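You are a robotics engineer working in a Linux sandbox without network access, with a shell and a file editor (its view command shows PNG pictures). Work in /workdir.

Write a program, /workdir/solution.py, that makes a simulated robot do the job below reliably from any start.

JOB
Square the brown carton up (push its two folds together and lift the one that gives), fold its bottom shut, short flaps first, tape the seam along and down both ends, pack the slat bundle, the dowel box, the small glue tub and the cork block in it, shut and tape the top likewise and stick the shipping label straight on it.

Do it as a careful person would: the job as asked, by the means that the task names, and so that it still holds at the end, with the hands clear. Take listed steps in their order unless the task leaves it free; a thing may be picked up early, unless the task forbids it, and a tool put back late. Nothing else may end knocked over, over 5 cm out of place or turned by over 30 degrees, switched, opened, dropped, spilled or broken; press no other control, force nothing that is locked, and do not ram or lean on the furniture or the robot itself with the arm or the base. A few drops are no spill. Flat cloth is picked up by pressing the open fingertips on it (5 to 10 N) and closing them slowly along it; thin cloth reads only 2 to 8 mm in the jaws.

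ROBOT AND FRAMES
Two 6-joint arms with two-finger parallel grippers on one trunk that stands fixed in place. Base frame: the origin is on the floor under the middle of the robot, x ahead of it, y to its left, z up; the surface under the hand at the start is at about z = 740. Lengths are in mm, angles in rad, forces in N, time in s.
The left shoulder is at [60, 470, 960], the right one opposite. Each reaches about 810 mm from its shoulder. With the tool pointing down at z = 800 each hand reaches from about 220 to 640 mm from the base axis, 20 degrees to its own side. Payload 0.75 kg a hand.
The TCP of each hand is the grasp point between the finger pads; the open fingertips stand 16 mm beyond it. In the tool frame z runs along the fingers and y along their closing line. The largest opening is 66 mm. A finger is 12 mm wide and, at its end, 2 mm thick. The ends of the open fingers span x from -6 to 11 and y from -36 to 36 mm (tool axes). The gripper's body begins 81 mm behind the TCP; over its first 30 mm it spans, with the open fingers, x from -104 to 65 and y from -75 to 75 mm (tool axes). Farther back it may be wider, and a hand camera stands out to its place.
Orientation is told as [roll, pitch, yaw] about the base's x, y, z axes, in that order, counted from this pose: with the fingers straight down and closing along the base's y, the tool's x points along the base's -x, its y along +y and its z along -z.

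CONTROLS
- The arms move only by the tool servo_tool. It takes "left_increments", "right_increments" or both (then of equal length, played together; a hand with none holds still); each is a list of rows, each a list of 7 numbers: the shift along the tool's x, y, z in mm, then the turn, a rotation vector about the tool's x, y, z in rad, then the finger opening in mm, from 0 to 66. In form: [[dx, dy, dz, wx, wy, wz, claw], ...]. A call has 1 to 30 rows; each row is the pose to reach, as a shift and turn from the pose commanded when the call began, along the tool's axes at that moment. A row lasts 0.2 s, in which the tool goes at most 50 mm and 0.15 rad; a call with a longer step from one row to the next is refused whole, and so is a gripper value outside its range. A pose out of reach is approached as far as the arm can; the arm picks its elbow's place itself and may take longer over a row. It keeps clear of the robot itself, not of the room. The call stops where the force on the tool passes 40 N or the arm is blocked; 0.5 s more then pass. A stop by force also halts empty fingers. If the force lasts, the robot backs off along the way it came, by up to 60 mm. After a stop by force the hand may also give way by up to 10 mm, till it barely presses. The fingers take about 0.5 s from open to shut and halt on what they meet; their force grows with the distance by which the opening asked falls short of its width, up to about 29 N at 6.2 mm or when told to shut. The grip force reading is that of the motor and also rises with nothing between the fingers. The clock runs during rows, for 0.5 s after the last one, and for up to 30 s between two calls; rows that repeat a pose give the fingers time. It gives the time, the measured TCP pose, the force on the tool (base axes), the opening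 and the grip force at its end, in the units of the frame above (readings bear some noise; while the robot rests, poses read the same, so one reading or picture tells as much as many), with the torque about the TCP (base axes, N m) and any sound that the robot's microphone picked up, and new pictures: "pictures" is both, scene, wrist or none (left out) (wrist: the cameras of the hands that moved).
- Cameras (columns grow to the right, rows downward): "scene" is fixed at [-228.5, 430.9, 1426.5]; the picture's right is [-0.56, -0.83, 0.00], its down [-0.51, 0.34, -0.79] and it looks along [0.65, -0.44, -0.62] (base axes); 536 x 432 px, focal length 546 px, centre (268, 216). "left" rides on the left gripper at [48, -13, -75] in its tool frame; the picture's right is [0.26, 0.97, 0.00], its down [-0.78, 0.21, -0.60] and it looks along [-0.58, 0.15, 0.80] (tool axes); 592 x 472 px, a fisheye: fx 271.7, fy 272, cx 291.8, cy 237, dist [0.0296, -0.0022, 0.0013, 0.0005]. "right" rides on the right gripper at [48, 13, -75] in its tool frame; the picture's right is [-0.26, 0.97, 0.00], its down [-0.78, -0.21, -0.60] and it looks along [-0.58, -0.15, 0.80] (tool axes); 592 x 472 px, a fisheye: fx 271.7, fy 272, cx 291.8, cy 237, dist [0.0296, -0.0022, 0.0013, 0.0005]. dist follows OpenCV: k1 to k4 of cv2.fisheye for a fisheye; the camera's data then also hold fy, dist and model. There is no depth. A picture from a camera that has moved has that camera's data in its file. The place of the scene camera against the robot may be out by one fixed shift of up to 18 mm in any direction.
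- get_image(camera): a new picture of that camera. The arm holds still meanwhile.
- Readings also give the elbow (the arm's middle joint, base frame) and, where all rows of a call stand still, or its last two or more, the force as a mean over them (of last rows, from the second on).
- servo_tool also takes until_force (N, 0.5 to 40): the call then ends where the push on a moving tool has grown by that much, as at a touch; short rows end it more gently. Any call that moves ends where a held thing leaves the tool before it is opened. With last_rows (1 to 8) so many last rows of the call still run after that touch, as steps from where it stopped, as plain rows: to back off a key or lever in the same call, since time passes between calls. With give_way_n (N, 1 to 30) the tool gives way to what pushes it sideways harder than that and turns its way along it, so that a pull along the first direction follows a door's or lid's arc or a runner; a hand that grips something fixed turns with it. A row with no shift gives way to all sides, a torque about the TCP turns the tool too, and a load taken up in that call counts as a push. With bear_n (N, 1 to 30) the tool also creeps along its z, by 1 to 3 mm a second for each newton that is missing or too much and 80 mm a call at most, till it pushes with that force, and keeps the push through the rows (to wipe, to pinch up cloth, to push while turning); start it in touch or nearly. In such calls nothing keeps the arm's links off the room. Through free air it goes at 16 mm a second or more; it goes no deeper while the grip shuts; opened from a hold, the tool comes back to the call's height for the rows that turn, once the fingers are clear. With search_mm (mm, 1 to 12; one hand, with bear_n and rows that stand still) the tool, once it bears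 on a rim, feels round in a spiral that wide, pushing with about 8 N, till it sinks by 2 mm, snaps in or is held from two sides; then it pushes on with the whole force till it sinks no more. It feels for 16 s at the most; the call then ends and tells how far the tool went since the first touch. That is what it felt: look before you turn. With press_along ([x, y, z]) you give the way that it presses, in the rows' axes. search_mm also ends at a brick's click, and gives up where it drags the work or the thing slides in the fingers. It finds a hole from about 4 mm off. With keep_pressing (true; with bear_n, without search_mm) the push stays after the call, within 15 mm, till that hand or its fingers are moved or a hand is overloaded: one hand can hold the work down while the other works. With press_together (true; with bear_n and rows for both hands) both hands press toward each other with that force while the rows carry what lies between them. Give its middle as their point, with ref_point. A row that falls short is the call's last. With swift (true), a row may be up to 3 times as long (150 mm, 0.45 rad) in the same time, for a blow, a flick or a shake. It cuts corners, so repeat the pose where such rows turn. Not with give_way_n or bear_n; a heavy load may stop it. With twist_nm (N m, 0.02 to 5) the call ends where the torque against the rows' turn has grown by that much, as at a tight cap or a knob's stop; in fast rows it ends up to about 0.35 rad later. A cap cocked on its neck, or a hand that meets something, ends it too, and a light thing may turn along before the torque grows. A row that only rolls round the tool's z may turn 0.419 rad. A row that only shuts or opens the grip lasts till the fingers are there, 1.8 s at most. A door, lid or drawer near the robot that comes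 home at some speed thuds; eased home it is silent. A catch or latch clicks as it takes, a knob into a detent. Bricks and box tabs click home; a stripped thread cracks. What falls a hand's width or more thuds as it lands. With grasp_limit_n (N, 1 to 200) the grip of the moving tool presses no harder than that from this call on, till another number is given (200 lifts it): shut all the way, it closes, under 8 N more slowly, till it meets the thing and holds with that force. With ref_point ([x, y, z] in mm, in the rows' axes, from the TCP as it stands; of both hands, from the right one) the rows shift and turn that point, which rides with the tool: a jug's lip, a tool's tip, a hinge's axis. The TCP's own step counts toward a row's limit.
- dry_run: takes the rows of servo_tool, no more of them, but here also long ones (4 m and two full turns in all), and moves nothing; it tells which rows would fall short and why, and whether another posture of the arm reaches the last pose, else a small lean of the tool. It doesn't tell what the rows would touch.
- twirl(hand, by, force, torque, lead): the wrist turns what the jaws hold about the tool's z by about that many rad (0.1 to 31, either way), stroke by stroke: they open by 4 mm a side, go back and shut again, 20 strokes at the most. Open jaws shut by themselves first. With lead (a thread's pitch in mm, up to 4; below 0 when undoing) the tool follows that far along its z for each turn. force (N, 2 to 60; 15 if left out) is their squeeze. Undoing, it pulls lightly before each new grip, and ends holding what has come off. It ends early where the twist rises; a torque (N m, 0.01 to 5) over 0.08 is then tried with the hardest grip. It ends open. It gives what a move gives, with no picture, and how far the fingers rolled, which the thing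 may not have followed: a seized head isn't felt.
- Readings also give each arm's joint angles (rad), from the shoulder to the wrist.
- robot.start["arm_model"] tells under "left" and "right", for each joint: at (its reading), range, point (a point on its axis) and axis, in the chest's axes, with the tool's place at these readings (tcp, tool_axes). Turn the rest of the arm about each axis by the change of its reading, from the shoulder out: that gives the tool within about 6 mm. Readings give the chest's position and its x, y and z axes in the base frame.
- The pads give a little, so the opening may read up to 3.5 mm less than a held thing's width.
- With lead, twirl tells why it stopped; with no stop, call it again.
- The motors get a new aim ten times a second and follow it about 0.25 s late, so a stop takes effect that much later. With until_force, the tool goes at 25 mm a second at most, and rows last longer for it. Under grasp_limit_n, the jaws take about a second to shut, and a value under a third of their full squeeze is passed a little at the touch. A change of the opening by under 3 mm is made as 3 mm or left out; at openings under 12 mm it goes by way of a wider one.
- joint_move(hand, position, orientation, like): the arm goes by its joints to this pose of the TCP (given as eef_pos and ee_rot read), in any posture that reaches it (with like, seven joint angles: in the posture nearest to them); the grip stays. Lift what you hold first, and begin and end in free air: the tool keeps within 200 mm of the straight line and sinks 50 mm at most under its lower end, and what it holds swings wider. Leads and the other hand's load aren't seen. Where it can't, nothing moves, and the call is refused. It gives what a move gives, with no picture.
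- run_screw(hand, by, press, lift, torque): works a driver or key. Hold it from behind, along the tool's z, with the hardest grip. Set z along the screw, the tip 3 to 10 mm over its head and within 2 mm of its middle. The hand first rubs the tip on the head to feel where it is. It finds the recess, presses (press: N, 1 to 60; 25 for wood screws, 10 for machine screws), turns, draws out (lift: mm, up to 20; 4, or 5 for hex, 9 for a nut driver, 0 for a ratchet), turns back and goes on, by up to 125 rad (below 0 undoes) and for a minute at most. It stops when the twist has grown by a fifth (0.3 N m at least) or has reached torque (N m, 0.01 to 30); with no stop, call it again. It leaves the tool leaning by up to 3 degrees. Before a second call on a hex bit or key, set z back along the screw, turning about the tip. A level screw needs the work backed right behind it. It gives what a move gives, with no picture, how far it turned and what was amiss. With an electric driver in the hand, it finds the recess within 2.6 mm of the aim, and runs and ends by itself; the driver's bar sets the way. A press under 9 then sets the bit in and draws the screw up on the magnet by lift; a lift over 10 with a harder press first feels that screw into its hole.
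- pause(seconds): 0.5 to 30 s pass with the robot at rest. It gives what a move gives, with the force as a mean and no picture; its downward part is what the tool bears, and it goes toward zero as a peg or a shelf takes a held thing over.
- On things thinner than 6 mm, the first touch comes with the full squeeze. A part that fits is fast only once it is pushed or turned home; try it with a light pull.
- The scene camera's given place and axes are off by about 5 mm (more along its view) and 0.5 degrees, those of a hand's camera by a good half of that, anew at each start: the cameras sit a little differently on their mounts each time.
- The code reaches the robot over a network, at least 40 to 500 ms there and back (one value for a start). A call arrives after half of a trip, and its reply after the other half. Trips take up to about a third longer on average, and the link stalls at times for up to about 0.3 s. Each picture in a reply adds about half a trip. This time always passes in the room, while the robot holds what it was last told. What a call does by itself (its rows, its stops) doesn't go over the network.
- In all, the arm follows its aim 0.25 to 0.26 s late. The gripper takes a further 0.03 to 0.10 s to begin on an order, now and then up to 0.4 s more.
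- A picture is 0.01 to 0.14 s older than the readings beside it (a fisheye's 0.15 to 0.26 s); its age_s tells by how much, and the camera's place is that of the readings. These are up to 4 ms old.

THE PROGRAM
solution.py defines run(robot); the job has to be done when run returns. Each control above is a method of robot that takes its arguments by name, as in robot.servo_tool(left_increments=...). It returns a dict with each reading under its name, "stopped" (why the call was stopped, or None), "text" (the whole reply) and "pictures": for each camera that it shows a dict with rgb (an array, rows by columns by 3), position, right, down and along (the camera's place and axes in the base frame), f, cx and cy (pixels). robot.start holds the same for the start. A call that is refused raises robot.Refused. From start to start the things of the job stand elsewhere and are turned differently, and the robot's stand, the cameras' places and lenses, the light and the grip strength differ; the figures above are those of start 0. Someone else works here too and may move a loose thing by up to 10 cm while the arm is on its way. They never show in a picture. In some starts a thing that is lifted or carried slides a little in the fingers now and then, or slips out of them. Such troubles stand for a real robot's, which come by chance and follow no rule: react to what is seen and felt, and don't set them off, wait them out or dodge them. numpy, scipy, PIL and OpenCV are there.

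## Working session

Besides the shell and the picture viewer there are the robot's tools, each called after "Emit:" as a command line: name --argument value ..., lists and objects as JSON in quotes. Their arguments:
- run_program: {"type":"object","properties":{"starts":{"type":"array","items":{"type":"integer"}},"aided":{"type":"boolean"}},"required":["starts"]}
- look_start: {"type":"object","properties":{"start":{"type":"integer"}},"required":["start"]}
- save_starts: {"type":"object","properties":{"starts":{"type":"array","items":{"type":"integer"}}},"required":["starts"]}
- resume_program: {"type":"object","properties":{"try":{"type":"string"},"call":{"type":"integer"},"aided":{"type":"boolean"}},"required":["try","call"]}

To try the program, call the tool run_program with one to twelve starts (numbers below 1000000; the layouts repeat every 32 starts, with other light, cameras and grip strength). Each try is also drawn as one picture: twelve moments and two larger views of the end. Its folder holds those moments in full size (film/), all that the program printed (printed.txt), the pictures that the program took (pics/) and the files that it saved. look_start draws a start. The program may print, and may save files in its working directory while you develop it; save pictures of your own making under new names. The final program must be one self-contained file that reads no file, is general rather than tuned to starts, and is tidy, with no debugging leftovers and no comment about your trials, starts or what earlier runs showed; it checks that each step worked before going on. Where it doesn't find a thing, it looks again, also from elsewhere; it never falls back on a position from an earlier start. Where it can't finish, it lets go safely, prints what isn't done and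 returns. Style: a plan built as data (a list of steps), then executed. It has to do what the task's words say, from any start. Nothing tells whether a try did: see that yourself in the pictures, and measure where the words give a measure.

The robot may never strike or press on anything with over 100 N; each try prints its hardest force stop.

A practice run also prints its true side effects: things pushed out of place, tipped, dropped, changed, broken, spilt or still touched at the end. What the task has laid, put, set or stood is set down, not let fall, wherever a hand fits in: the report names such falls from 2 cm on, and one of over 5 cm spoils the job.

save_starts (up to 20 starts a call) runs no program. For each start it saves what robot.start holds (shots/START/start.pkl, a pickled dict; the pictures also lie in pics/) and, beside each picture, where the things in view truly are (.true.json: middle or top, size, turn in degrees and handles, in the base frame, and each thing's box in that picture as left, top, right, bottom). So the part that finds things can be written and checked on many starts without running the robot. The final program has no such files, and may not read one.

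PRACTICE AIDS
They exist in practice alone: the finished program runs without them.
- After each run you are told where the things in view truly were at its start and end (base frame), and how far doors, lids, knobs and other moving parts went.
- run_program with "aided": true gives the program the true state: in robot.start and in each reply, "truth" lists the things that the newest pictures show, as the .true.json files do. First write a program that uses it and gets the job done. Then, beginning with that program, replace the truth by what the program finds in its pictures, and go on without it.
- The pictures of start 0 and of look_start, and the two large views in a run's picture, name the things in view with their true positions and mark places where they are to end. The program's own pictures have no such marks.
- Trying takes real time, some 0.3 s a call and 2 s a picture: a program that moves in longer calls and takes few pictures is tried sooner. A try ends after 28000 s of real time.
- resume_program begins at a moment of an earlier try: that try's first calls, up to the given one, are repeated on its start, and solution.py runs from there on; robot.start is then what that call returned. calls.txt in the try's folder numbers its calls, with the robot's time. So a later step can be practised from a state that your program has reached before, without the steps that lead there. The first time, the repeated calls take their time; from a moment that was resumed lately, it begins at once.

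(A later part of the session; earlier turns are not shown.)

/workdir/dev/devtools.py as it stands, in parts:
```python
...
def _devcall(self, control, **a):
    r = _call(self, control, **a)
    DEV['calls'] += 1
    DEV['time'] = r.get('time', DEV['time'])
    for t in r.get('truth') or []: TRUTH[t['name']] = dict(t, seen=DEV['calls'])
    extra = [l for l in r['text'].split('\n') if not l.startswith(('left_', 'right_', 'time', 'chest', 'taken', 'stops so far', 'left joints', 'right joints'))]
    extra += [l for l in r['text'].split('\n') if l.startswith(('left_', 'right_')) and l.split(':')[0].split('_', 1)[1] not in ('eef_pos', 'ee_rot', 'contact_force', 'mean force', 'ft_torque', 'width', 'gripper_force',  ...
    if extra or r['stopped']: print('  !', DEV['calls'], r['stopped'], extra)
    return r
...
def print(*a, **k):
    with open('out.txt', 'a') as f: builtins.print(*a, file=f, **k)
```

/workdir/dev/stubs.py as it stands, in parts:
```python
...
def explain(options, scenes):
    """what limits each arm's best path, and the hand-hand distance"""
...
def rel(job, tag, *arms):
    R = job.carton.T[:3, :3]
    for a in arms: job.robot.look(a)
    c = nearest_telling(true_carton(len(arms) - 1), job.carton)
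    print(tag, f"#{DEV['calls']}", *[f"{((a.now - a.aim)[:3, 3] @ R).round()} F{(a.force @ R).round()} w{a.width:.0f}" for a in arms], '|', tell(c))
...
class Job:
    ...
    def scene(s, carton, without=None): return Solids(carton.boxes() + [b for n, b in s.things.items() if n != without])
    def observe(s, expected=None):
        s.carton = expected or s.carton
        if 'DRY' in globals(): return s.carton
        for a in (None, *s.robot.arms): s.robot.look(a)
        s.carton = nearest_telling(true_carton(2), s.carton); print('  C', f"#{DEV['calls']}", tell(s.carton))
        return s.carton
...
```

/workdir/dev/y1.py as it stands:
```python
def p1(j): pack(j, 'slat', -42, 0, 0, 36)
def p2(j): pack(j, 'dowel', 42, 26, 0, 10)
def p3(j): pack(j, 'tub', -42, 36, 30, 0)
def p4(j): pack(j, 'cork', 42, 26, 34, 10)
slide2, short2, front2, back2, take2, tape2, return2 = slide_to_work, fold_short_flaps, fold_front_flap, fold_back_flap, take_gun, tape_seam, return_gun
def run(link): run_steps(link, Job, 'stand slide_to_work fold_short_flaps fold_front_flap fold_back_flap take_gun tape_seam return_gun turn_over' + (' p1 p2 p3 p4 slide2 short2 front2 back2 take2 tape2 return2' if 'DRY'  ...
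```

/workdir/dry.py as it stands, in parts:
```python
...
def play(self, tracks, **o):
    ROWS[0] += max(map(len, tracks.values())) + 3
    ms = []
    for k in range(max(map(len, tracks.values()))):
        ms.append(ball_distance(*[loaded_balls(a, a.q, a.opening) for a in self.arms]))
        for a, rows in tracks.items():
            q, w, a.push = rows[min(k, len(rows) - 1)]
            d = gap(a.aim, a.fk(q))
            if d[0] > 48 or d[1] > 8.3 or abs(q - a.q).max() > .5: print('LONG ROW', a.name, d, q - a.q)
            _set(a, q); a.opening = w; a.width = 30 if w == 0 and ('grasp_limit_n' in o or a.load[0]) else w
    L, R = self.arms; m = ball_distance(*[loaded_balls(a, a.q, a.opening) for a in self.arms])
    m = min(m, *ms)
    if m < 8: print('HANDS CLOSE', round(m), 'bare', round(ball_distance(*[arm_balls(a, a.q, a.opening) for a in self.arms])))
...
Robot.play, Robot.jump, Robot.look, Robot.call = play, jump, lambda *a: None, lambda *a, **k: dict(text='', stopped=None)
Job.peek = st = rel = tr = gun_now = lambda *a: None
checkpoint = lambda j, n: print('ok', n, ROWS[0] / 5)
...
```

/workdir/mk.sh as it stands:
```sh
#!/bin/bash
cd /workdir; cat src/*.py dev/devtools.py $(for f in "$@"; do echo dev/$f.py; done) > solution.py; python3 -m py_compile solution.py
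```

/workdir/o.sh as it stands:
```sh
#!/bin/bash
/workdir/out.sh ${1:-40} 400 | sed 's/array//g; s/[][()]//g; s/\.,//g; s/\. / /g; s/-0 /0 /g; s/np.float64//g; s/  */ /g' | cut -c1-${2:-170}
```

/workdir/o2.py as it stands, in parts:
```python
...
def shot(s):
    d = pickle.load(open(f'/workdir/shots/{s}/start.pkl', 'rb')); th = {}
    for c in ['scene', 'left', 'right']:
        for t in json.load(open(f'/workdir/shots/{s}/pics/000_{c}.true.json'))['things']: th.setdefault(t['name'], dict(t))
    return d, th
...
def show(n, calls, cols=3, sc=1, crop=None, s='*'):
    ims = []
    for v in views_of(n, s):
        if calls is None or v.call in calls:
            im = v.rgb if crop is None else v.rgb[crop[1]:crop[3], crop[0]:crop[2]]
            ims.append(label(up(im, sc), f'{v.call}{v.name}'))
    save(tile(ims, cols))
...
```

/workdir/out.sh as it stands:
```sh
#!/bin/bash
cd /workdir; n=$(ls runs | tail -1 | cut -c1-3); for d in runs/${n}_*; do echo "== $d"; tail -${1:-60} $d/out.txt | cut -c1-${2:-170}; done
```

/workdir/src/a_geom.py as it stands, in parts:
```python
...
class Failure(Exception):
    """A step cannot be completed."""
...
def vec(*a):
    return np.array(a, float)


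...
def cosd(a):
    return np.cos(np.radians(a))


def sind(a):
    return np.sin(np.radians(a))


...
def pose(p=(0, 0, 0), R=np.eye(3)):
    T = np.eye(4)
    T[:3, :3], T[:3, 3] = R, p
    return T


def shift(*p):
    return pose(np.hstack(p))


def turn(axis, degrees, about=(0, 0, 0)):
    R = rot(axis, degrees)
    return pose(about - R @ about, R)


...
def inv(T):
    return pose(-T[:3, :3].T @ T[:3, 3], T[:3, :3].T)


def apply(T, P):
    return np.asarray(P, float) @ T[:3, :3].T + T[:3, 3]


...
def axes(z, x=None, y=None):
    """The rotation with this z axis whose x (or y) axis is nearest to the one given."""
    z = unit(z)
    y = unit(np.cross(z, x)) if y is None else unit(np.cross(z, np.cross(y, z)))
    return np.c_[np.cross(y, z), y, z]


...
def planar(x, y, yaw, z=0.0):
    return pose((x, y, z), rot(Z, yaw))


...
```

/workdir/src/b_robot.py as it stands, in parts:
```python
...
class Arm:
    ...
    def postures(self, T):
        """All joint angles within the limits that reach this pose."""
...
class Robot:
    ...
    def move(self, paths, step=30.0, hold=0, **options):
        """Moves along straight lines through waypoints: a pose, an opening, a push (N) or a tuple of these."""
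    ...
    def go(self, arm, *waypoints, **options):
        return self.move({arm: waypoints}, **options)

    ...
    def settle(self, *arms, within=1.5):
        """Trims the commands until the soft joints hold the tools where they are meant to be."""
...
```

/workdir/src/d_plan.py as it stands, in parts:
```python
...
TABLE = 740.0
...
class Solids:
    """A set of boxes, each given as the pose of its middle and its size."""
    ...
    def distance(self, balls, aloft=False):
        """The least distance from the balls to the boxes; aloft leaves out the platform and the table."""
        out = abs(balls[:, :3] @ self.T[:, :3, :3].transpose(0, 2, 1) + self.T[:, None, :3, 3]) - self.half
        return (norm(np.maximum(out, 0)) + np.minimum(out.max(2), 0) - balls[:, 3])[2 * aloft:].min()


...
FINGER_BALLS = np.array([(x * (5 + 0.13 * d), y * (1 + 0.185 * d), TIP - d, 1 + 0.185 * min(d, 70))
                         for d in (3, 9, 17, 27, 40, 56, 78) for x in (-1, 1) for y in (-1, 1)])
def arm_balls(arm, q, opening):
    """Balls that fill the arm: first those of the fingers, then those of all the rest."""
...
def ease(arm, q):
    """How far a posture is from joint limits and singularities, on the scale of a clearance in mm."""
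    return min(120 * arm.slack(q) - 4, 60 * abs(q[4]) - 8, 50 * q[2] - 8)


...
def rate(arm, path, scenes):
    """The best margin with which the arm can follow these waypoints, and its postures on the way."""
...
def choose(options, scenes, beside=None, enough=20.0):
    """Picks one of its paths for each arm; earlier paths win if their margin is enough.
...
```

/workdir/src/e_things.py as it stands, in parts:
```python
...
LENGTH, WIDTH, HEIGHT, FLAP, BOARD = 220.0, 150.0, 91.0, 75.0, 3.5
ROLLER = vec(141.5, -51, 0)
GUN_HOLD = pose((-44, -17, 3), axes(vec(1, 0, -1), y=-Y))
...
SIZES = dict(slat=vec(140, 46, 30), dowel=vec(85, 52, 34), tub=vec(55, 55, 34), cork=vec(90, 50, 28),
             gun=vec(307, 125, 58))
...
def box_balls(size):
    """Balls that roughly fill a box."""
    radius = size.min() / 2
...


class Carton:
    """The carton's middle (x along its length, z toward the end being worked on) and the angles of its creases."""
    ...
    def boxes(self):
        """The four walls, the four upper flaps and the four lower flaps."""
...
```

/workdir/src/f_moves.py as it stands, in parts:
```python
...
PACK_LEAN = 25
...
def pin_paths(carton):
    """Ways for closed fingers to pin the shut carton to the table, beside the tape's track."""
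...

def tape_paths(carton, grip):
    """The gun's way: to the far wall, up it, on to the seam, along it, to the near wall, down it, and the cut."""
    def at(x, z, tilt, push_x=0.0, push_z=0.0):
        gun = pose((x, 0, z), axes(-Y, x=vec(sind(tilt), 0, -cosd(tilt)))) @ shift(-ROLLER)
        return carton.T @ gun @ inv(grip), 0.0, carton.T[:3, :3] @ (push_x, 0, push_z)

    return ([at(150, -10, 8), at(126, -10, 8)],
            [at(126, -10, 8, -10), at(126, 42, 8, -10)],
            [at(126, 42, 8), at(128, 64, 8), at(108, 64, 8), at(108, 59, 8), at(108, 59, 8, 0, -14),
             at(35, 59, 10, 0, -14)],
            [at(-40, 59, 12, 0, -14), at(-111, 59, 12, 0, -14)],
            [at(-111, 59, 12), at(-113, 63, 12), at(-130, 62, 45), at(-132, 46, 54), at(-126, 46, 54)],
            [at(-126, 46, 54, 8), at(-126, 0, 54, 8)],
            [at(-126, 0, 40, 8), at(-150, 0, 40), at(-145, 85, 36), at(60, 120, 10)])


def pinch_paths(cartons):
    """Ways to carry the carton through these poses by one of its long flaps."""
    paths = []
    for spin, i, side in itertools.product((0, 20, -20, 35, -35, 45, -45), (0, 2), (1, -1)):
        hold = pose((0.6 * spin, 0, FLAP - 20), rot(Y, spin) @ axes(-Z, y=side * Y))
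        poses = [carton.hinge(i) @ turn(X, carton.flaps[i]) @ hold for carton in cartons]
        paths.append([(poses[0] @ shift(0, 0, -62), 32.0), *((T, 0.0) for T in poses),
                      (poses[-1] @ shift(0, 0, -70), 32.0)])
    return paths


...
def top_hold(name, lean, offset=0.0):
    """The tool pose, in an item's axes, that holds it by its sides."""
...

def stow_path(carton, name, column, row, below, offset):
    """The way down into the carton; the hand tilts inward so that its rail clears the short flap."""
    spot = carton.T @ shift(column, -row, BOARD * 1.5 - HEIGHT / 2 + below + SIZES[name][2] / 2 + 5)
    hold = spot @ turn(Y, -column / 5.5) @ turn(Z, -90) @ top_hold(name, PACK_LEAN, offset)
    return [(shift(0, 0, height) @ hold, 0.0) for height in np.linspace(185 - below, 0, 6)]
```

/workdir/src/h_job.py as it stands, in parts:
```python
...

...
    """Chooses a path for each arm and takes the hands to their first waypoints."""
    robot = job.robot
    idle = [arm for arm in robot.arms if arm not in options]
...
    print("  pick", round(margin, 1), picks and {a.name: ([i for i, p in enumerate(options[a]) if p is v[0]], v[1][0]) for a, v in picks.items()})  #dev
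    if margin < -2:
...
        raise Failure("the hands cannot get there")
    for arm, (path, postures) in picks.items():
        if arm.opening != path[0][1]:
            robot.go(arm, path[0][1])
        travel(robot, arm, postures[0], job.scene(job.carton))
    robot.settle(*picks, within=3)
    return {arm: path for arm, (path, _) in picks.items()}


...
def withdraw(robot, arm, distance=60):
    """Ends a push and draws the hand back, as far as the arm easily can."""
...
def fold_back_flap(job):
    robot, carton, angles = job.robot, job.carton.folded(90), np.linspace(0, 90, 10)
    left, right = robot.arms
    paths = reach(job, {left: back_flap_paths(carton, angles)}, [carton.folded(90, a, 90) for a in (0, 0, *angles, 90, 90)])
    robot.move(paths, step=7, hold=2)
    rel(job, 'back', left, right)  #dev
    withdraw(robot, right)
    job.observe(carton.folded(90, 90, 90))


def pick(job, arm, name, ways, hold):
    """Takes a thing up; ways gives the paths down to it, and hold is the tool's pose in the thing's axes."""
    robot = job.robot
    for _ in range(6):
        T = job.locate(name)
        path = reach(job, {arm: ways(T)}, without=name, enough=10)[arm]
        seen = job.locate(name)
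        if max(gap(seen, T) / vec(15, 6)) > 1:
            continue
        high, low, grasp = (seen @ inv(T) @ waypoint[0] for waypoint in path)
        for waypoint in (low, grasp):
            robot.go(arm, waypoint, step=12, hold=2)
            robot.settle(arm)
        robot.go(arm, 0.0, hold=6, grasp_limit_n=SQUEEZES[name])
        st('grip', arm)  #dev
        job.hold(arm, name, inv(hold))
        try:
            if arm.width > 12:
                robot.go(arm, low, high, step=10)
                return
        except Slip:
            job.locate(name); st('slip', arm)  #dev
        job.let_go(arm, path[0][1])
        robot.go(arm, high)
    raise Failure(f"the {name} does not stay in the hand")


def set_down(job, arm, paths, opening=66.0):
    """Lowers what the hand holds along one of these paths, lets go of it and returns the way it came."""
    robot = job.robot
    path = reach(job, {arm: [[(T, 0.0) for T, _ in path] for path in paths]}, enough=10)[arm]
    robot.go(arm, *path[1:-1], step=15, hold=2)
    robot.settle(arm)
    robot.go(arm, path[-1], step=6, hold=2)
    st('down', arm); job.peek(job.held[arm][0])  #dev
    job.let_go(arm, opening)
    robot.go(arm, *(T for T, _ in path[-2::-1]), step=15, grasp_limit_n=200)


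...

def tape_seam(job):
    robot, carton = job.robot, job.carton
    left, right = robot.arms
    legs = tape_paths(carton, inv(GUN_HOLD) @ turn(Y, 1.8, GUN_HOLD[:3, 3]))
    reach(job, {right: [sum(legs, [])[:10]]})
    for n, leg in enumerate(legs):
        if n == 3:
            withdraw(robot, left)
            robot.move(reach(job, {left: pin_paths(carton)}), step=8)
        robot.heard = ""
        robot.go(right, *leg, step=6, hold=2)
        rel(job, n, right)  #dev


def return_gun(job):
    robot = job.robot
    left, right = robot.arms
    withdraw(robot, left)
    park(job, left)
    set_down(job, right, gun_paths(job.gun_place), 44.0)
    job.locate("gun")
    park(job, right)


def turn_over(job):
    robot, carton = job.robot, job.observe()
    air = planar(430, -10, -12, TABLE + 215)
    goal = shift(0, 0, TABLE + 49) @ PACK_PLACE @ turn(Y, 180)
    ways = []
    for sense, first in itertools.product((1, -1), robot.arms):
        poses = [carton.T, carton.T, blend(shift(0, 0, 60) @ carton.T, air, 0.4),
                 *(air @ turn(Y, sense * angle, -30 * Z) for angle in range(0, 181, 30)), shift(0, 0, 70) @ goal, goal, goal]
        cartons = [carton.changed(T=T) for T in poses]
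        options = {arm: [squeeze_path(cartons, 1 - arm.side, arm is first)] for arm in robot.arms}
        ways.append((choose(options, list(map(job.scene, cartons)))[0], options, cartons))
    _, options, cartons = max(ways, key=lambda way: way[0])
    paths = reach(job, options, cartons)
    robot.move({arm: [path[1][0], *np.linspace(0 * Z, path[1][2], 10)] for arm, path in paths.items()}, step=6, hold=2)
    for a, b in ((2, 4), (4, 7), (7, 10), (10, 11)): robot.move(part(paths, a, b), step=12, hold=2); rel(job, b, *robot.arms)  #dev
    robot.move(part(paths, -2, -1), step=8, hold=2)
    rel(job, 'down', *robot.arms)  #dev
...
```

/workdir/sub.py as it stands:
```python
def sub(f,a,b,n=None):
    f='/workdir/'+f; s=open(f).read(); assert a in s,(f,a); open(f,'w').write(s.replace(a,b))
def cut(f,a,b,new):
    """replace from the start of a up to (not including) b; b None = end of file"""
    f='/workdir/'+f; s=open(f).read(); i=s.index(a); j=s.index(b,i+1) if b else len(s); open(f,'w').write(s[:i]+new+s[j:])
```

```bash
cd /workdir && cat > /tmp/e.py <<'EOF'
from sub import *
sub('dry.py',"a.opening = a.width = w","a.opening = w; a.width = 30 if w == 0 and ('grasp_limit_n' in o or a.load[0]) else w")
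sub('dry.py',"st = rel =","Job.peek = st = rel =")
sub('src/h_job.py','def reach(job, options, cartons=(), without=None):','def reach(job, options, cartons=(), without=None, enough=20.0):')
sub('src/h_job.py','''    margin, picks = choose(options, [job.scene(carton, without) for carton in cartons or [job.carton]], *idle)
''','''    scenes = [job.scene(carton, without) for carton in cartons or [job.carton]]
    margin, picks = choose(options, scenes, *idle, enough=enough)
''')
sub('src/h_job.py','''        explain(options, [job.scene(carton, without) for carton in cartons or [job.carton]])  #dev''','''        explain(options, scenes)  #dev''')
sub('src/h_job.py','{arm: ways(T)}, without=name)','{arm: ways(T)}, without=name, enough=10)')
sub('src/h_job.py','for path in paths]})[arm]','for path in paths]}, enough=10)[arm]')
EOF
./py /tmp/e.py && ./mk.sh stubs y1 && time python3 dry.py 69 fold_back_flap 2>&1 | cut -c1-200 | tail -50
```

```text
  pick 9.4 {'right': ([2], array([ 0.55,  0.03,  2.42, -1.73,  0.31, -1.08]))}
ok take_gun 17.6
  pick 20.0 {'right': ([0], array([ 0.5 ,  0.2 ,  1.56,  0.38,  0.68, -0.76]))}
  pick 20.0 {'left': ([0], array([ 0.72,  0.86,  0.74,  0.76,  1.45, -1.5 ]))}
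ok tape_seam 84.0
  pick 9.4 {'right': ([2], array([ 0.55,  0.03,  2.42, -1.73,  0.31, -1.08]))}
ok return_gun 113.2
  pick 17.5 {'left': ([0], array([0.6 , 1.05, 0.79, 0.85, 1.38, 1.38])), 'right': ([0], array([ 0.74,  0.26,  2.6 , -0.31, -0.75,  0.1 ]))}
ok turn_over 145.8
  pick 10.0 {'left': ([0], array([ 0.24,  0.54,  1.59,  0.12,  1.43, -2.91]))}
  pick -6.2 {'left': ([0], array([ 0.84,  0.58,  1.09,  0.43,  1.3 , -0.92]))}
left [-6]
  ease [46, 51, 54, 54, 49, 45]
  dist [94, 58, 26, 11, 6, -7]
FAILURE p1 the hands cannot get there
real	0m2.144s
user	0m2.052s
sys	0m0.130s
```

```bash
cd /workdir && cat > /tmp/e.py <<'EOF'
from sub import *
cut('src/f_moves.py','def stow_path',None,'''def stow_path(carton, name, column, row, below, offset):
    """The way into the carton: a long item enters end first, and the hand's rail tilts clear of the short flap."""
    path = []
    for height in (175 - below, 130, 100, 80, 55, 25, 0):
        pitch = np.interp(height, (50, 100), (0, 36)) * (name == "slat")
        inward = 0.4 * pitch or np.interp(height, (25, 100), (0, row))
        rest = BOARD * 1.5 - HEIGHT / 2 + below + SIZES[name][2] / 2
        spot = carton.T @ shift(column, inward - row, rest + 5 + height) @ turn(Y, -column / 5.5) @ turn(Z, -90)
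        path.append((spot @ top_hold(name, PACK_LEAN - pitch, offset), 0.0))
    return path
''')
sub('src/h_job.py','''    robot.move(paths, step=7, hold=2)
    rel(job, 'back\'''','''    paths[right] = [right.push - push * (1, 1, 0) for _, _, push in paths[left]]
    robot.move(paths, step=7, hold=2)
    rel(job, 'back\'''')
EOF
./py /tmp/e.py; cat > /tmp/t.py <<'EOF'
from o2 import *
for place in ((410,30,-8),(410,70,-8),(400,80,0),(400,80,10)):
  c=Carton(planar(*place,TABLE+49),90); S=Solids(c.boxes()[:8]); print(place)
  for name,*slot in (('slat',-42,0,0,36),('dowel',42,26,0,10),('tub',-42,36,30,0),('cork',42,26,34,10)):
    p=stow_path(c,name,*slot); m,qs=rate(LA,p,[S])
    if qs is None: print(name,'none',[len(LA.postures(w[0])) for w in p]); continue
    pts=np.array([(x,y,z) for x in np.linspace(-.5,.5,15) for y in (-.5,.5) for z in (-.5,0,.5)])*SIZES[name]
    item=[round(S.distance(np.c_[apply(w[0]@inv(top_hold(name,25,slot[3])),pts),np.zeros(len(pts))],True)) for w in p]
    print(' ',name,'ease',min(round(ease(LA,q)) for q in qs),'hand',[round(S.distance(arm_balls(LA,q,0)[len(FINGER_BALLS):])) for q in qs],'fing',[round(S.distance(arm_balls(LA,q,64)[:len(FINGER_BALLS)])) for q in qs],'item',item)
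EOF
./py /tmp/t.py
```

```text
(410, 30, -8)
slat none [0, 0, 0, 2, 2, 2, 2]
  dowel ease 36 hand [85, 40, 10, -8, -1, 5, 3] fing [57, 33, 24, 20, 16, 16, 16] item [36, 32, 32, 26, 17, 6, 6]
  tub ease 49 hand [85, 70, 40, 20, -1, 9, 5] fing [57, 46, 33, 27, 20, 16, 16] item [47, 40, 38, 38, 26, 11, 11]
  cork ease 41 hand [79, 68, 38, 18, 1, 9, 5] fing [52, 44, 32, 26, 20, 15, 15] item [34, 30, 30, 23, 14, 4, 4]
(410, 70, -8)
  slat ease 19 hand [118, 74, 45, 38, 12, 5, -1] fing [55, 32, 20, 21, 16, 16, 16] item [28, 17, 6, -2, 3, 5, 5]
  dowel ease 34 hand [85, 40, 10, -8, -1, 5, 3] fing [57, 33, 24, 20, 16, 16, 16] item [36, 32, 32, 26, 17, 6, 6]
  tub ease 46 hand [85, 70, 40, 20, -1, 9, 5] fing [57, 46, 33, 27, 20, 16, 16] item [47, 40, 38, 38, 26, 11, 11]
  cork ease 37 hand [79, 68, 38, 18, 1, 9, 5] fing [52, 44, 32, 26, 20, 15, 15] item [34, 30, 30, 23, 14, 4, 4]
(400, 80, 0)
  slat ease 24 hand [118, 74, 45, 38, 12, 5, -1] fing [55, 32, 20, 21, 16, 16, 16] item [28, 17, 6, -2, 3, 5, 5]
  dowel ease 27 hand [85, 40, 10, -8, -1, 5, 3] fing [57, 33, 24, 20, 16, 16, 16] item [36, 32, 32, 26, 17, 6, 6]
  tub ease 40 hand [85, 70, 40, 20, -1, 9, 5] fing [57, 46, 33, 27, 20, 16, 16] item [47, 40, 38, 38, 26, 12, 12]
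  cork ease 31 hand [79, 68, 38, 18, 1, 9, 5] fing [52, 44, 32, 26, 20, 15, 15] item [34, 30, 30, 23, 14, 4, 4]
(400, 80, 10)
  slat ease 18 hand [118, 74, 45, 38, 12, 5, -1] fing [55, 32, 20, 21, 16, 16, 16] item [28, 17, 6, -2, 3, 5, 5]
  dowel ease 23 hand [85, 40, 10, -8, -1, 5, 3] fing [57, 33, 24, 20, 16, 16, 16] item [36, 32, 32, 26, 17, 6, 6]
  tub ease 34 hand [85, 70, 40, 20, -1, 9, 5] fing [57, 46, 33, 27, 20, 16, 16] item [47, 40, 38, 38, 26, 11, 11]
  cork ease 26 hand [79, 68, 38, 18, 1, 9, 5] fing [52, 44, 32, 26, 20, 15, 15] item [34, 30, 30, 23, 14, 4, 4]
```

```bash
cd /workdir && ./py -c "
from sub import *
sub('src/f_moves.py','inward = 0.4 * pitch or np.interp(height, (25, 100), (0, row))','inward = 0.25 * pitch or np.interp(height + below, (70, 150), (0, row))')
sub('src/f_moves.py','(50, 100), (0, 36))','(50, 100), (0, 30))')
"; cat > /tmp/t.py <<'EOF'
from o2 import *
SL=(('slat',-42,0,0,36),('dowel',42,26,0,10),('tub',-42,36,30,0),('cork',42,26,34,10))
good=[]
for yaw in (-30,-20,-10,0,10):
  row=[]
  for x in (380,410,440):
    for y in (-20,10,40,70,100):
      c=Carton(planar(x,y,yaw,TABLE+49),90); S=Solids(c.boxes()[:8]); e=[]
      for name,*slot in SL:
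        m,qs=rate(LA,stow_path(c,name,*slot),[S]); e.append(-9 if qs is None else min(round(ease(LA,q)) for q in qs))
      row.append(min(e))
      if min(e)>5: good.append((x,y,yaw))
    row.append('|')
  print(yaw,*row)
N=['slat bundle','dowel box','small glue tub','cork block']
for s in range(32):
  th=shot(s)[1]; B=[]
  for n in N:
    if n in th:
      b=box_balls(vec(*th[n]['size'])); B.append(np.c_[apply(planar(*th[n]['centre'][:2],th[n]['yaw'],th[n]['centre'][2]),b[:,:3]),b[:,3]])
  B=np.vstack(B); d=[Solids([(planar(*g,790),vec(227,157,100))]).distance(B,True) for g in good]
  w=Solids([(planar(392,-65,-33,790),vec(227,157,100))]).distance(B,True)
  print(s,'W',round(w),'P',round(Solids([(planar(400,50,-10,790),vec(227,157,100))]).distance(B,True)),round(max(d)),good[int(np.argmax(d))],end='; ')
EOF
./py /tmp/t.py
```

```text
-30 -9 11 32 42 40 | -9 -9 21 36 45 | -9 -9 -9 26 37 |
-20 -9 -9 27 36 34 | -9 -9 13 32 39 | -9 -9 -9 20 34 |
-10 -9 -9 22 30 29 | -9 -9 -9 27 33 | -9 -9 -9 10 30 |
0 -9 -9 15 25 23 | -9 -9 -9 22 27 | -9 -9 -9 -9 25 |
10 -9 -9 -9 21 19 | -9 -9 -9 16 22 | -9 -9 -9 -9 20 |
0 W 140 P 39 67 (380, 10, -30); 1 W 274 P 144 212 (380, 10, -30); 2 W 217 P 103 162 (380, 10, -30); 3 W 199 P 118 143 (380, 40, 0); 4 W 203 P 119 149 (380, 10, -30); 5 W 308 P 182 248 (380, 10, -30); 6 W 277 P 200 213 (380, 40, -10); 7 W 213 P 113 160 (380, 10, -30); 8 W 244 P 109 173 (380, 10, -30); 9 W 95 P 17 40 (380, 10, -30); 10 W 193 P 57 134 (380, 10, -30); 11 W 79 P 2 21 (380, 10, -30); 12 W 190 P 109 127 (380, 10, -30); 13 W 252 P 171 192 (380, 10, -30); 14 W 246 P 114 183 (380, 10, -30); 15 W 106 P 60 85 (380, 40, 0); 16 W 160 P 22 99 (380, 10, -30); 17 W 219 P 95 158 (380, 10, -30); 18 W 311 P 229 245 (380, 10, -30); 19 W 108 P 25 55 (380, 10, -30); 20 W 158 P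 51 84 (380, 10, -30); 21 W 116 P 23 62 (380, 10, -30); 22 W 192 P 114 135 (380, 40, 0); 23 W 200 P 72 134 (380, 10, -30); 24 W 144 P 49 84 (380, 10, -30); 25 W 164 P 51 108 (380, 10, -30); 26 W 98 P -2 37 (380, 10, -30); 27 W 245 P 131 187 (380, 10, -30); 28 W 233 P 94 173 (380, 10, -30); 29 W 182 P 85 128 (380, 10, -30); 30 W 250 P 152 199 (380, 10, -30); 31 W 243 P 130 174 (380, 10, -30); 
```

```bash
cd /workdir && ./py -c "
from sub import *
sub('src/h_job.py','planar(410, 30, -8)','planar(388, 28, -26)')
sub('src/h_job.py','''    set_down(job, left, [stow_path(job.observe(), name,''','''    job.carton = Carton(job.observe().T, 90)
    set_down(job, left, [stow_path(job.carton, name,''')
"; ./mk.sh stubs y1 && time python3 dry.py 69 fold_back_flap 2>&1 | cut -c1-170 | tail -50
```

```text
  pick 9.4 {'right': ([2], array([ 0.55,  0.03,  2.42, -1.73,  0.31, -1.08]))}
ok take_gun 17.6
  pick 20.0 {'right': ([0], array([ 0.5 ,  0.2 ,  1.56,  0.38,  0.68, -0.76]))}
  pick 20.0 {'left': ([0], array([ 0.72,  0.86,  0.74,  0.76,  1.45, -1.5 ]))}
ok tape_seam 84.0
  pick 9.4 {'right': ([2], array([ 0.55,  0.03,  2.42, -1.73,  0.31, -1.08]))}
ok return_gun 113.2
  pick 8.4 {'left': ([0], array([0.6 , 1.05, 0.79, 0.85, 1.38, 1.38])), 'right': ([0], array([ 0.74,  0.26,  2.6 , -0.31, -0.75,  0.1 ]))}
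ok turn_over 146.2
  pick 10.0 {'left': ([0], array([ 0.24,  0.54,  1.59,  0.12,  1.43, -2.91]))}
  pick -0.5 {'left': ([0], array([ 1.02,  0.86,  0.56, -0.  ,  1.88, -1.01]))}
ok p1 181.2
  pick 10.0 {'left': ([0], array([ 0.22,  0.25,  2.07, -0.59,  0.86,  1.85]))}
  pick 3.2 {'left': ([0], array([ 0.78,  0.67,  0.95, -2.75, -1.27,  1.8 ]))}
ok p2 218.6
  pick 1.1 {'left': ([168], array([0.65, 1.03, 0.67, 0.  , 0.93, 0.59]))}
  pick 6.0 {'left': ([0], array([ 0.78,  0.53,  1.19,  0.46,  1.41, -1.29]))}
ok p3 250.6
  pick 9.9 {'left': ([1], array([ 0.34,  0.94,  0.84,  0.42,  1.18, -1.22]))}
  pick 5.5 {'left': ([0], array([ 0.78,  0.68,  0.97,  0.39,  1.25, -1.35]))}
ok p4 277.0
  pick 19.9 {'right': ([2], array([ 0.97,  0.61,  1.03, -0.  ,  1.5 , -1.72]))}
ok slide2 297.0
  pick 6.3 {'left': ([0], array([ 1.23,  0.47,  1.38, -0.37,  1.09,  2.39])), 'right': ([1], array([ 0.53,  0.8 ,  0.79,  0.4 ,  1.61, -0.43]))}
ok short2 315.6
  pick 16.3 {'left': ([0], array([ 1.04,  0.3 ,  1.61, -0.32,  0.78,  0.64]))}
  pick 19.5 {'right': ([1], array([ 0.71,  0.16,  2.47, -0.92, -0.81,  0.2 ]))}
ok front2 354.2
  pick 17.1 {'left': ([0], array([0.79, 0.59, 1.13, 0.38, 1.35, 0.14]))}
ok back2 370.2
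  pick 10.0 {'right': ([0], array([ 0.55,  0.03,  2.42, -1.73,  0.31, -1.08]))}
ok take2 387.4
  pick 20.0 {'right': ([0], array([ 0.52,  0.32,  1.64,  0.49,  0.49, -0.88]))}
  pick 20.0 {'left': ([0], array([ 0.69,  0.88,  0.96,  0.8 ,  1.3 , -1.68]))}
ok tape2 454.4
  pick 10.0 {'right': ([0], array([ 0.55,  0.03,  2.42, -1.73,  0.31, -1.08]))}
ok return2 483.0
real	0m5.495s
user	0m5.626s
sys	0m0.064s
```

```bash
cd /workdir && sed -i "s/turn_over' + (' p1 p2 p3 p4 /turn_over p1 p2 p3 p4' + (' /" dev/y1.py && ./mk.sh stubs y1
```

```text
(no output)
```

Emit:
resume_program --try "069_start15" --call 163 --aided true

```text
start 15: the program ran to its end; ended at 402 s after 64 calls; force stops 0; side effects: none; picture: runs/070_start15/film.png
truly, at the start (base frame, mm): brown carton middle [433.0, 75.0, 742.0], turned -90.0 degrees; slat bundle middle [451.0, 364.0, 755.0], turned -178.0 degrees; brown carton inside top [393.0, 75.0, 818.0], turned -90.0 degrees; dowel box middle [431.0, 476.0, 757.0], turned 71.0 degrees; small glue tub middle [609.0, 54.0, 757.0], turned 3.0 degrees; cork block middle [610.0, 206.0, 754.0], turned 98.0 degrees; shipping label middle [493.0, -445.0, 815.0], turned -90.0 degrees; brown carton back bottom flap middle [349.0, -75.0, 751.0], turned to 0.0 degrees (shut 90.0, open 0.0); brown carton back wall middle [433.0, -75.0, 751.0], turned to 178.0 degrees (shut 90.0, open 0.0); brown carton left wall middle [433.0, 110.0, 748.0], turned to 2.0 degrees (shut 90.0, open 0.0); brown carton left top flap middle [513.0, 110.0, 748.0], turned to 0.0 degrees (shut 90.0, open 0.0); brown carton left bottom flap middle [353.0, 110.0, 748.0], turned to 0.0 degrees (shut 90.0, open 0.0); brown carton front bottom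 flap middle [349.0, 75.0, 742.0], turned to 0.0 degrees (shut 90.0, open 0.0); brown carton back top flap middle [517.0, -75.0, 751.0], turned to 0.0 degrees (shut 90.0, open 0.0); brown carton front top flap middle [517.0, 75.0, 742.0], turned to 0.0 degrees (shut 90.0, open 0.0); red tape gun middle [462.0, -291.0, 769.0], turned 10.0 degrees
truly, at the end (base frame, mm): brown carton middle [267.0, -77.0, 861.0], turned -34.0 degrees; slat bundle middle [451.0, 364.0, 755.0], turned -178.0 degrees; dowel box middle [431.0, 476.0, 757.0], turned 71.0 degrees; small glue tub middle [609.0, 54.0, 757.0], turned 3.0 degrees; cork block middle [610.0, 206.0, 754.0], turned 98.0 degrees; shipping label middle [493.0, -445.0, 815.0], turned -90.0 degrees; label feeder middle [519.0, -445.0, 777.0], turned -90.0 degrees; red tape gun middle [474.0, -291.0, 769.0], turned 6.0 degrees; brown carton right wall middle [406.0, -78.0, 861.0], turned to 87.5 degrees (shut 90.0, open 0.0); brown carton right bottom flap middle [375.0, -55.0, 904.0], turned to 88.7 degrees (shut 90.0, open 0.0); brown carton front bottom flap middle [280.0, -58.0, 937.0], turned to 37.7 degrees (shut 90.0, open 0.0); brown carton back wall middle [358.0, 47.0, 861.0], turned to 92.5 degrees (shut 90.0, open 0.0); brown carton back bottom flap middle [341.0, 21.0, 930.0], turned to 52.8 degrees (shut 90.0, open 0.0); brown carton right top flap middle [405.0, -78.0, 782.0], turned to 0.0 degrees (shut 90.0, open 0.0); brown carton front top flap middle [268.0, -77.0, 778.0], turned to 1.0 degrees (shut 90.0, open 0.0); brown carton left bottom flap middle [250.0, 24.0, 904.0], turned to 88.4 degrees (shut 90.0, open 0.0)
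truly, parts that move: brown carton back bottom flap turns from 90 (shut) to 0 (open) degrees: 0 at the start, -1.5 to 90.3 on the way, 52.8 at the end; brown carton back wall turns from 90 (shut) to 0 (open) degrees: 178 at the start, 91.5 to 178 on the way, 92.5 at the end; brown carton left wall turns from 90 (shut) to 0 (open) degrees: 2 at the start, 2 to 88.5 on the way, 87.5 at the end; brown carton left top flap turns from 90 (shut) to 0 (open) degrees: 0 at the start, 0 to 0 on the way, -0 at the end; brown carton left bottom flap turns from 90 (shut) to 0 (open) degrees: 0 at the start, 0 to 96.8 on the way, 88.4 at the end; brown carton front bottom flap turns from 90 (shut) to 0 (open) degrees: 0 at the start, -1.5 to 90.3 on the way, 37.7 at the end; brown carton back top flap turns from 90 (shut) to 0 (open) degrees: 0 at the start, -3.1 to 2.2 on the way, 0.4 at the end; brown carton front top flap turns from 90 (shut) to 0 (open) degrees: 0 at the start, -0.4 to 10 on the way, 1 at the end
```

```bash
cd /workdir && ./o.sh 70 190
```

```text
== runs/070_start15
restored 069_start15/ck_275.5_318.pkl fold_back_flap 0.2
 L gun False 462.0, -291.0, 769.0 10.0 0
 L gun False 462.0, -291.0, 769.0 10.0 0
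 pick 9.4 {'right': 2, 0.55, 0.03, 2.42, -1.73, 0.31, -1.08}
 L gun True 462.0, -291.0, 769.0 10.0 0
grip #181 r 422 -321 775 err 0.9 -0.4 0.9 -0.3 -0.1 0 F -1 1 0 w 21.9 32.2
CK take_gun call 182 t=299
 pick 20.0 {'right': 0, 0.5 , 0.2 , 1.56, 0.38, 0.68, -0.76}
0 #191 2 -2 -3 F 5 10 -4 w22 | 387 -78 863 yaw -33.7 z 0 0 1 corner 87.5 90 90 90 90 0 0 6 0.
1 #193 -12 5 -3 F 7 0 -9 w22 | 387 -77 863 yaw -33.4 z 0 0 1 corner 87.5 90 90 90 90 0 0 6 0.
 ! 194 None 'heard: rip'
2 #196 52 -11 -20 F16 8 -1 w23 | 382 -78 866 yaw -33.2 z -0.03 0.02 1 corner 87.5 90 90 90 90 -2 0 10 0.
 ! 197 None 'heard: rip'
 pick 20.0 {'left': 0, 0.72, 0.86, 0.74, 0.76, 1.45, -1.5 }
 ! 202 None 'heard: rip'
3 #203 12 -2 -6 F 5 -6 -2 w24 | 312 -20 863 yaw -33.6 z 0 0 1 corner 87.4 90 90 27 90 0 0 1 -0.
 ! 204 None 'heard: snap'
4 #206 0 -1 7 F-9 8 2 w22 | 312 -20 863 yaw -33.7 z 0 0 1 corner 87.4 90 90 23 90 0 0 1 -0.
5 #208 7 7 29 F-10 2 15 w24 | 313 -20 863 yaw -33.7 z 0 0 1 corner 87.4 90 90 24 90 0 0 1 -0.
6 #212 2 0 -2 F -3 -9 -10 w22 | 312 -21 863 yaw -33.6 z 0 0 1 corner 87.4 90 90 38 90 0 0 1 -0.
CK tape_seam call 212 t=371
 pick 9.4 {'right': 2, 0.55, 0.03, 2.42, -1.73, 0.31, -1.08}
down #218 r 425 -316 778 err 3 4.2 4.3 0.7 -1 0.4 F -5 -3 2 w 21.6 32.0
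 P gun True 190 -129 -86 40 2
 L gun True 474.0, -291.0, 769.0 6.0 0
CK return_gun call 224 t=402
 C #227 313 -21 863 yaw -33.8 z 0 0 1 corner 87.5 53 89 38 88 0 0 1 -0.
 pick -11.2 {'left': 0, 0.58, 0.71, 1.47, 0.93, 1.18, 1.09, 'right': 0, 1.17, 0.27, 2.57, 0.25, -0.72, -0.09}
left 35
 ease 58, 58, 64, 56, 60, 61, 58, 53, 47, 42, 50, 47, 47
 dist 59, 34, 53, 72, 72, 72, 72, 72, 72, 72, 86, 62, 70
right -11
 ease 35, 32, 46, 43, 44, 49, 58, 65, 60, 39, 11, 8, 11
 dist -11, -2, 76, 61, 62, 46, 50, 56, 40, 32, 53, 29, 40
 hands 217, 161, 161, 161, 161, 161, 161, 161, 161, 161, 161, 161, 217
FAILURE turn_over the hands cannot get there
```

```bash
cd /workdir && cat dev/x5_tape.py | cut -c1-230 && cat runs/057*/out.txt | sed 's/array//g; s/[][()]//g; s/\.,//g; s/\. / /g; s/  */ /g' | cut -c1-170 | head -40; rm -f v/a.png; ./py -c "
from o2 import *
show(70,[191,193,196,203],2,.7)"
```

```text
def gpick1(j):
    b = j.bot; L, R = b.arms
    b.look(); G = j.gun_home = true_pose('red tape gun'); gun_now()
    sc = Solids(things('red tape gun') + j.carton.boxes())
    if not R.synced: b.jump(R, R.q)
    P = G @ pose(vec(-44, -17, 3), axes(vec(1, 0, -1), y=-Y))
    U = lambda h: shift(0, 0, h) @ P
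    approach(b, {R: (40, [[U(60), P]])}, [sc, sc], Solids(things() + j.carton.boxes()))
    b.go(R, U(35), hold=2); b.settle(R); b.look(R); b.go(R, P, step=12, hold=2); b.settle(R)
    b.go(R, 0., hold=4); st('grip', R)
    j.grip = j.grip0 = inv(P) @ G
    def rel():
        b.look(R); t = TRUTH['red tape gun']; a, h = apply(inv(R.now @ j.grip0), [t['centre'] + BIAS, t['handles'][0] + BIAS]); piv = np.degrees(np.arctan2(h[2] - a[2], a[0] - h[0])); print('  rel', a.round(), h.round(), round(piv
    rel()
    R.load = (0.38, apply(j.grip, (5, 0, 0))); R.cargo = np.c_[apply(j.grip, GUN_BALLS[:, :3]), GUN_BALLS[:, 3]]
    b.go(R, U(30), step=8, hold=2); rel(); b.go(R, U(70), step=8, hold=2); rel(); b.go(R, U(130), step=12, hold=2); st('up', R); rel()
    b.call('pause', seconds=15); j.grip = j.grip0 @ turn(Y, rel(), vec(-44, -17, 3)); b.look()
def shower(j):
    b = j.bot; L, R = b.arms; c = j.carton
    def show(tag, cams='r'):
        print(tag, ((R.now - R.aim)[:3, 3] @ c.T[:3, :3]).round(0), apply(inv(c.T) @ R.now @ j.grip, ROLLER).round(), (R.force @ c.T[:3, :3]).round(), R.width, end='')
        if cams: see(j, '', cams)
        else: print()
    return show
def tape1(j):
    b = j.bot; L, R = b.arms; c = j.carton; u = c.T[:3, 0]; show = shower(j)
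    R.load = (0.45, R.load[1])
    B = np.array([(35 + 32 * cosd(a), 8 + 32 * sind(a), 0, 32) for a in range(0, 360, 60)] + GUN_BALLS[1:].tolist()); R.cargo = np.c_[apply(j.grip, B[:, :3]), B[:, 3]]
    sc = Solids(things('red tape gun') + c.boxes())
    path = [H(j, 150, -10, 8), H(j, 125, -10, 8), H(j, 125, 59, 8), H(j, 0, 59, 15), H(j, -125, 59, 45), H(j, -125, -8, 50)]
    approach(b, {R: (0, [path])}, [sc] * len(path), sc); show('at', ''); b.settle(R)
    b.go(R, H(j, 126, -10, 8), -10 * u, step=6, hold=3); show('press')
    for z in (8, 26, 42): b.go(R, H(j, 126, z, 8), step=5, hold=2); show(z, '')
    b.go(R, 0 * Z, H(j, 128, 64, 8), H(j, 108, 64, 8), H(j, 108, 59, 8), -14 * Z, step=5, hold=2); show('corner')
    b.go(R, H(j, 35, 59, 10), step=6, hold=2); show('top2')
def tape2(j):
    b = j.bot; L, R = b.arms; c = j.carton; u = c.T[:3, 0]; show = shower(j)
    sc = Solids(things('red tape gun') + c.boxes())
    b.go(L, 0 * Z, L.aim @ shift(0, 0, -60), step=10)
    Rs = [c.T[:3, :3] @ rot(Z, az) @ rot(Y, t) @ rot(Z, r) @ DOWN for t in (30, 20) for az in (100, 120, 140) for r in (180, 135, 225)]
    paths = [[tip_at(apply(c.T, (-15, 60, z)), Q) for z in (75, 50)] for Q in Rs]
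    gun = [(c.T @ shift(-100, -20, 200), vec(400, 100, 300))]
    i, = approach(b, {L: (0, paths)}, [Solids(c.boxes() + gun)] * 2, sc)
    b.go(L, paths[i][1], -16 * Z, step=6, hold=2)
    b.go(R, H(j, -30, 59, 12), H(j, -110, 59, 12), step=8, hold=2); show('end', 'rl')
    b.go(R, 0 * Z, H(j, -112, 63, 12), H(j, -130, 62, 45), H(j, -132, 46, 52), step=8, hold=2); show('over', 'rl')
    b.go(R, H(j, -126, 46, 52), 8 * u, step=5, hold=2); show('wall')
    for z in (25, 0): b.go(R, H(j, -126, z, 52), step=5, hold=2); show(z, '')
def cut(j):
    b = j.bot; L, R = b.arms; c = j.carton; u = c.T[:3, 0]; show = shower(j)
    for th in (46, 40, 34):
        b.go(R, H(j, -126, 0, th), step=5, hold=2); show(th, '')
    b.go(R, (H(j, -150, 0, 34), 0 * Z), H(j, -150, 100, 20), H(j, 0, 130, 10), H(j, 190, 100, 0), step=15, hold=2); show('far', 'rs')
def run(link): run_steps(link, Job, 'cal square more stand short long gpick tape1 tape2 cut gback inspect')
restored 056_start15/ck_491.7_423.pkl gpick 0.1
 pick 20.0 {'right': 0, 0.56, 0.21, 1.55, 0.1 , 0.63, -0.34}
at -1 -0 -4 150 -2 -14 -1 -10 -6 21.6
press -16 3 1 115 2 -9 8 10 -3 22.1 C #227 409 -53 863 yaw -44.4 z -0 -0 1 corner 87.5 90 91 90 91 -0 -0 5 -0.
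 ! 228 None 'heard: rip'
8 -16 4 -1 114 2 7 6 2 -9 22.1
26 -18 3 -3 111 1 23 4 1 -9 22.3
 ! 230 None 'heard: rip'
42 -18 3 -2 111 2 40 6 1 -9 22.3
 ! 231 None 'heard: rip'
corner -1 2 -1 107 1 58 1 5 7 21.6 C #232 409 -53 863 yaw -44.2 z -0 -0 1 corner 87.5 90 91 90 91 -1 -0 5 -0.
 ! 233 None 'heard: rip, rip'
top2 1 -0 -1 36 -1 58 1 -1 3 21.6 C #234 409 -53 863 yaw -44.2 z -0 -0 1 corner 87.5 90 91 90 91 -1 -0 5 -0.
CK tape1 call 234 t=519
 pick 6.2 {'left': 5, 0.73, 0.76, 0.84, 0.48, 1.31, -0.39}
 ! 240 None 'heard: rip, rip, rip'
end 3 -0 0 -106 -2 59 5 -7 1 21.6 C #242 410 -52 863 yaw -44.1 z -0 -0 1 corner 87.5 90 91 90 91 0 -0 5 -0.
over -2 -1 -1 -135 -1 43 4 -3 -3 21.6 C #245 410 -52 863 yaw -44.2 z -0 -0 1 corner 87.5 90 91 90 91 0 -0 5 -0.
 ! 246 None 'heard: rip'
wall 9 5 3 -120 3 46 -16 10 -2 22.1 C #247 410 -52 863 yaw -44.2 z -0 -0 1 corner 87.5 90 91 90 91 0 -0 5 -0.
 ! 248 None 'heard: rip'
25 9 7 1 -119 4 23 -20 15 -1 22.1
 ! 249 None 'heard: rip'
0 11 6 5 -119 4 1 -14 11 -2 22.3
CK tape2 call 249 t=547
 ! 250 None 'heard: snap'
46 10 6 -0 -118 3 -3 -18 14 -3 22.3
40 10 6 0 -120 3 -2 -16 13 -3 22.3
34 8 5 2 -121 4 0 -15 13 -3 22.3
far -1 -0 -1 189 -1 99 -5 -12 -11 21.9 C #256 410 -52 863 yaw -44.1 z -0 -0 1 corner 87.5 90 91 90 91 0 -0 5 -0.
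CK cut call 256 t=562
 pick 8.6 {'right': 0, 0.51, 0.06, 2.45, -2.03, 0.26, -0.86}
down #268 r 426 -318 779 err 4.5 2.2 5.4 0.2 -0.7 0.7 F -5 0 4 w 21.6 32.3
 gun True 468.0, -290.0, 769.0 11.0 0 379.0, -325.0, 769.0 740.0, 798.0
 462 -291 769 10.0
 C #276 410 -53 863 yaw -44.1 z 0 0 1 corner 87.5 90 91 90 91 0 0 2 -0.
CK gback call 276 t=598
 pick 19.9 {'left': 2, 0.97, 0.12, 2.43, -0.19, -0.48, 1.84}
 pick 19.9 {'right': 2, 0.22, 0.87, 0.98, 1.01, 1.67, 2.61}
 C #286 410 -53 863 yaw -44.1 z 0 0 1 corner 87.5 90 91 90 91 0 0 2 -0.
```

View /workdir/v/a.png

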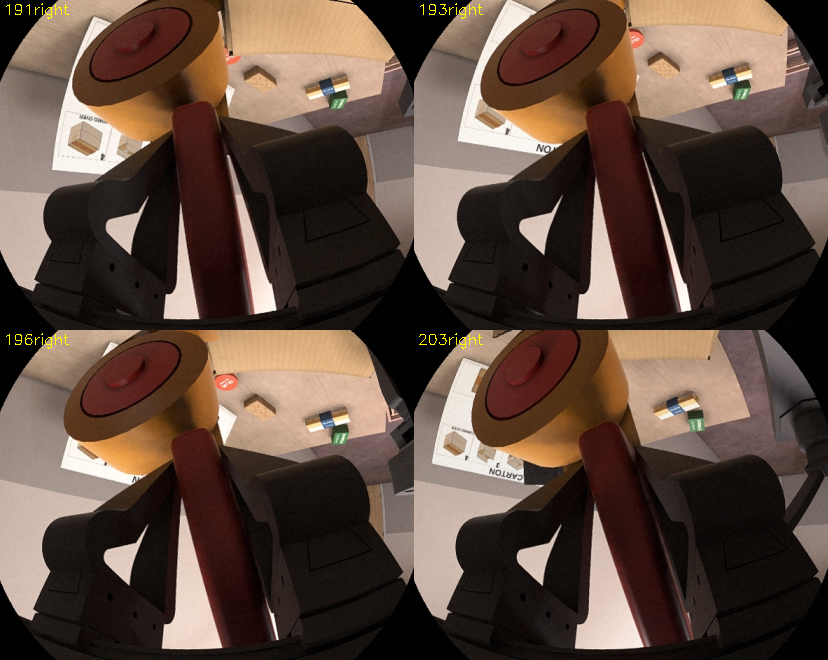

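```bash
cd /workdir && cat > /tmp/e.py <<'EOF'
from sub import *
cut('src/f_moves.py','def tape_paths','def pinch_paths','''def roller_at(carton, x, z, tilt, push_x=0.0, push_z=0.0):
    """The waypoint that puts the gun's roller at this place in the plane of the seam."""
    gun = pose((x, 0, z), axes(-Y, x=vec(sind(tilt), 0, -cosd(tilt)))) @ shift(-ROLLER)
    return carton.T @ gun @ turn(Y, -1.8, GUN_HOLD[:3, 3]) @ GUN_HOLD, 0.0, carton.T[:3, :3] @ (push_x, 0, push_z)


''')
cut('src/h_job.py','def tape_seam','def return_gun','''def tape_seam(job):
    """Tapes up the far wall, along the seam and down the near wall; the tape is heard as it unrolls and is cut."""
    robot, carton = job.robot, job.carton
    left, right = robot.arms

    def stroke(*places):
        robot.heard = ""
        robot.go(right, *(roller_at(carton, *place) for place in places), step=5, hold=3)
        if not right.push.any():
            robot.settle(right, within=3)
        print(places[-1], ((right.now - right.aim)[:3, 3] @ carton.T[:3, :3]).round(), right.width, robot.heard)  #dev
        return robot.heard

    outline = [(145, -10, 8), (130, 70, 8), (35, 59, 10)]
    reach(job, {right: [[roller_at(carton, *place) for place in outline]]})
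    for force in (11, 15, 19):
        stroke((126, -10, 8), (126, -10, 8, -force))
        if "rip" in stroke((126, 42, 8, -force)):
            break
        stroke((145, 42, 8), (145, -10, 8))
    else:
        raise Failure("the tape does not stick")
    stroke((128, 42, 8), (132, 70, 8))
    stroke((107, 68, 8))
    stroke((107, 59, 8), (107, 59, 8, 0, -14))
    stroke((35, 59, 10, 0, -14))
    withdraw(robot, left)
    robot.move(reach(job, {left: pin_paths(carton)}), step=8)
    rel(job, 'pin', left, right)  #dev
    stroke((-111, 59, 12, 0, -14))
    stroke((-111, 59, 12), (-113, 65, 12), (-134, 64, 45))
    stroke((-134, 46, 54))
    stroke((-126, 46, 54, 8))
    stroke((-126, 0, 54, 8))
    if not any("snap" in stroke((-126, 0, tilt, force)) for tilt, force in ((46, 8), (40, 10), (34, 13))):
        raise Failure("the tape is not cut")
    robot.go(right, *(roller_at(carton, *place) for place in ((-150, 0, 40), (-145, 85, 36), (60, 120, 10))), step=12)
    rel(job, 'end', left, right)  #dev


''')
sub('dev/devtools.py',"'stops so far',","'stops so far', 'heard: rip',")
EOF
./py /tmp/e.py; ./mk.sh stubs y1 && python3 dry.py 69 fold_back_flap 2>&1 | grep -v pick | cut -c1-170 | tail -20 | tr '\n' ';'
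```

```text
ok take_gun 17.6;(126, -10, 8, -11) [ 0. -0.  0.] 30 ;(126, 42, 8, -11) [-0.  0. -0.] 30 ;(145, -10, 8) [ 0. -0.  0.] 30 ;(126, -10, 8, -15) [-0. -0.  0.] 30 ;(126, 42, 8, -15) [-0.  0. -0.] 30 ;(145, -10, 8) [-0.  0. -0.] 30 ;(126, -10, 8, -19) [-0.  0. -0.] 30 ;(126, 42, 8, -19) [ 0. -0.  0.] 30 ;(145, -10, 8) [-0.  0. -0.] 30 ;FAILURE tape_seam the tape does not stick;
```

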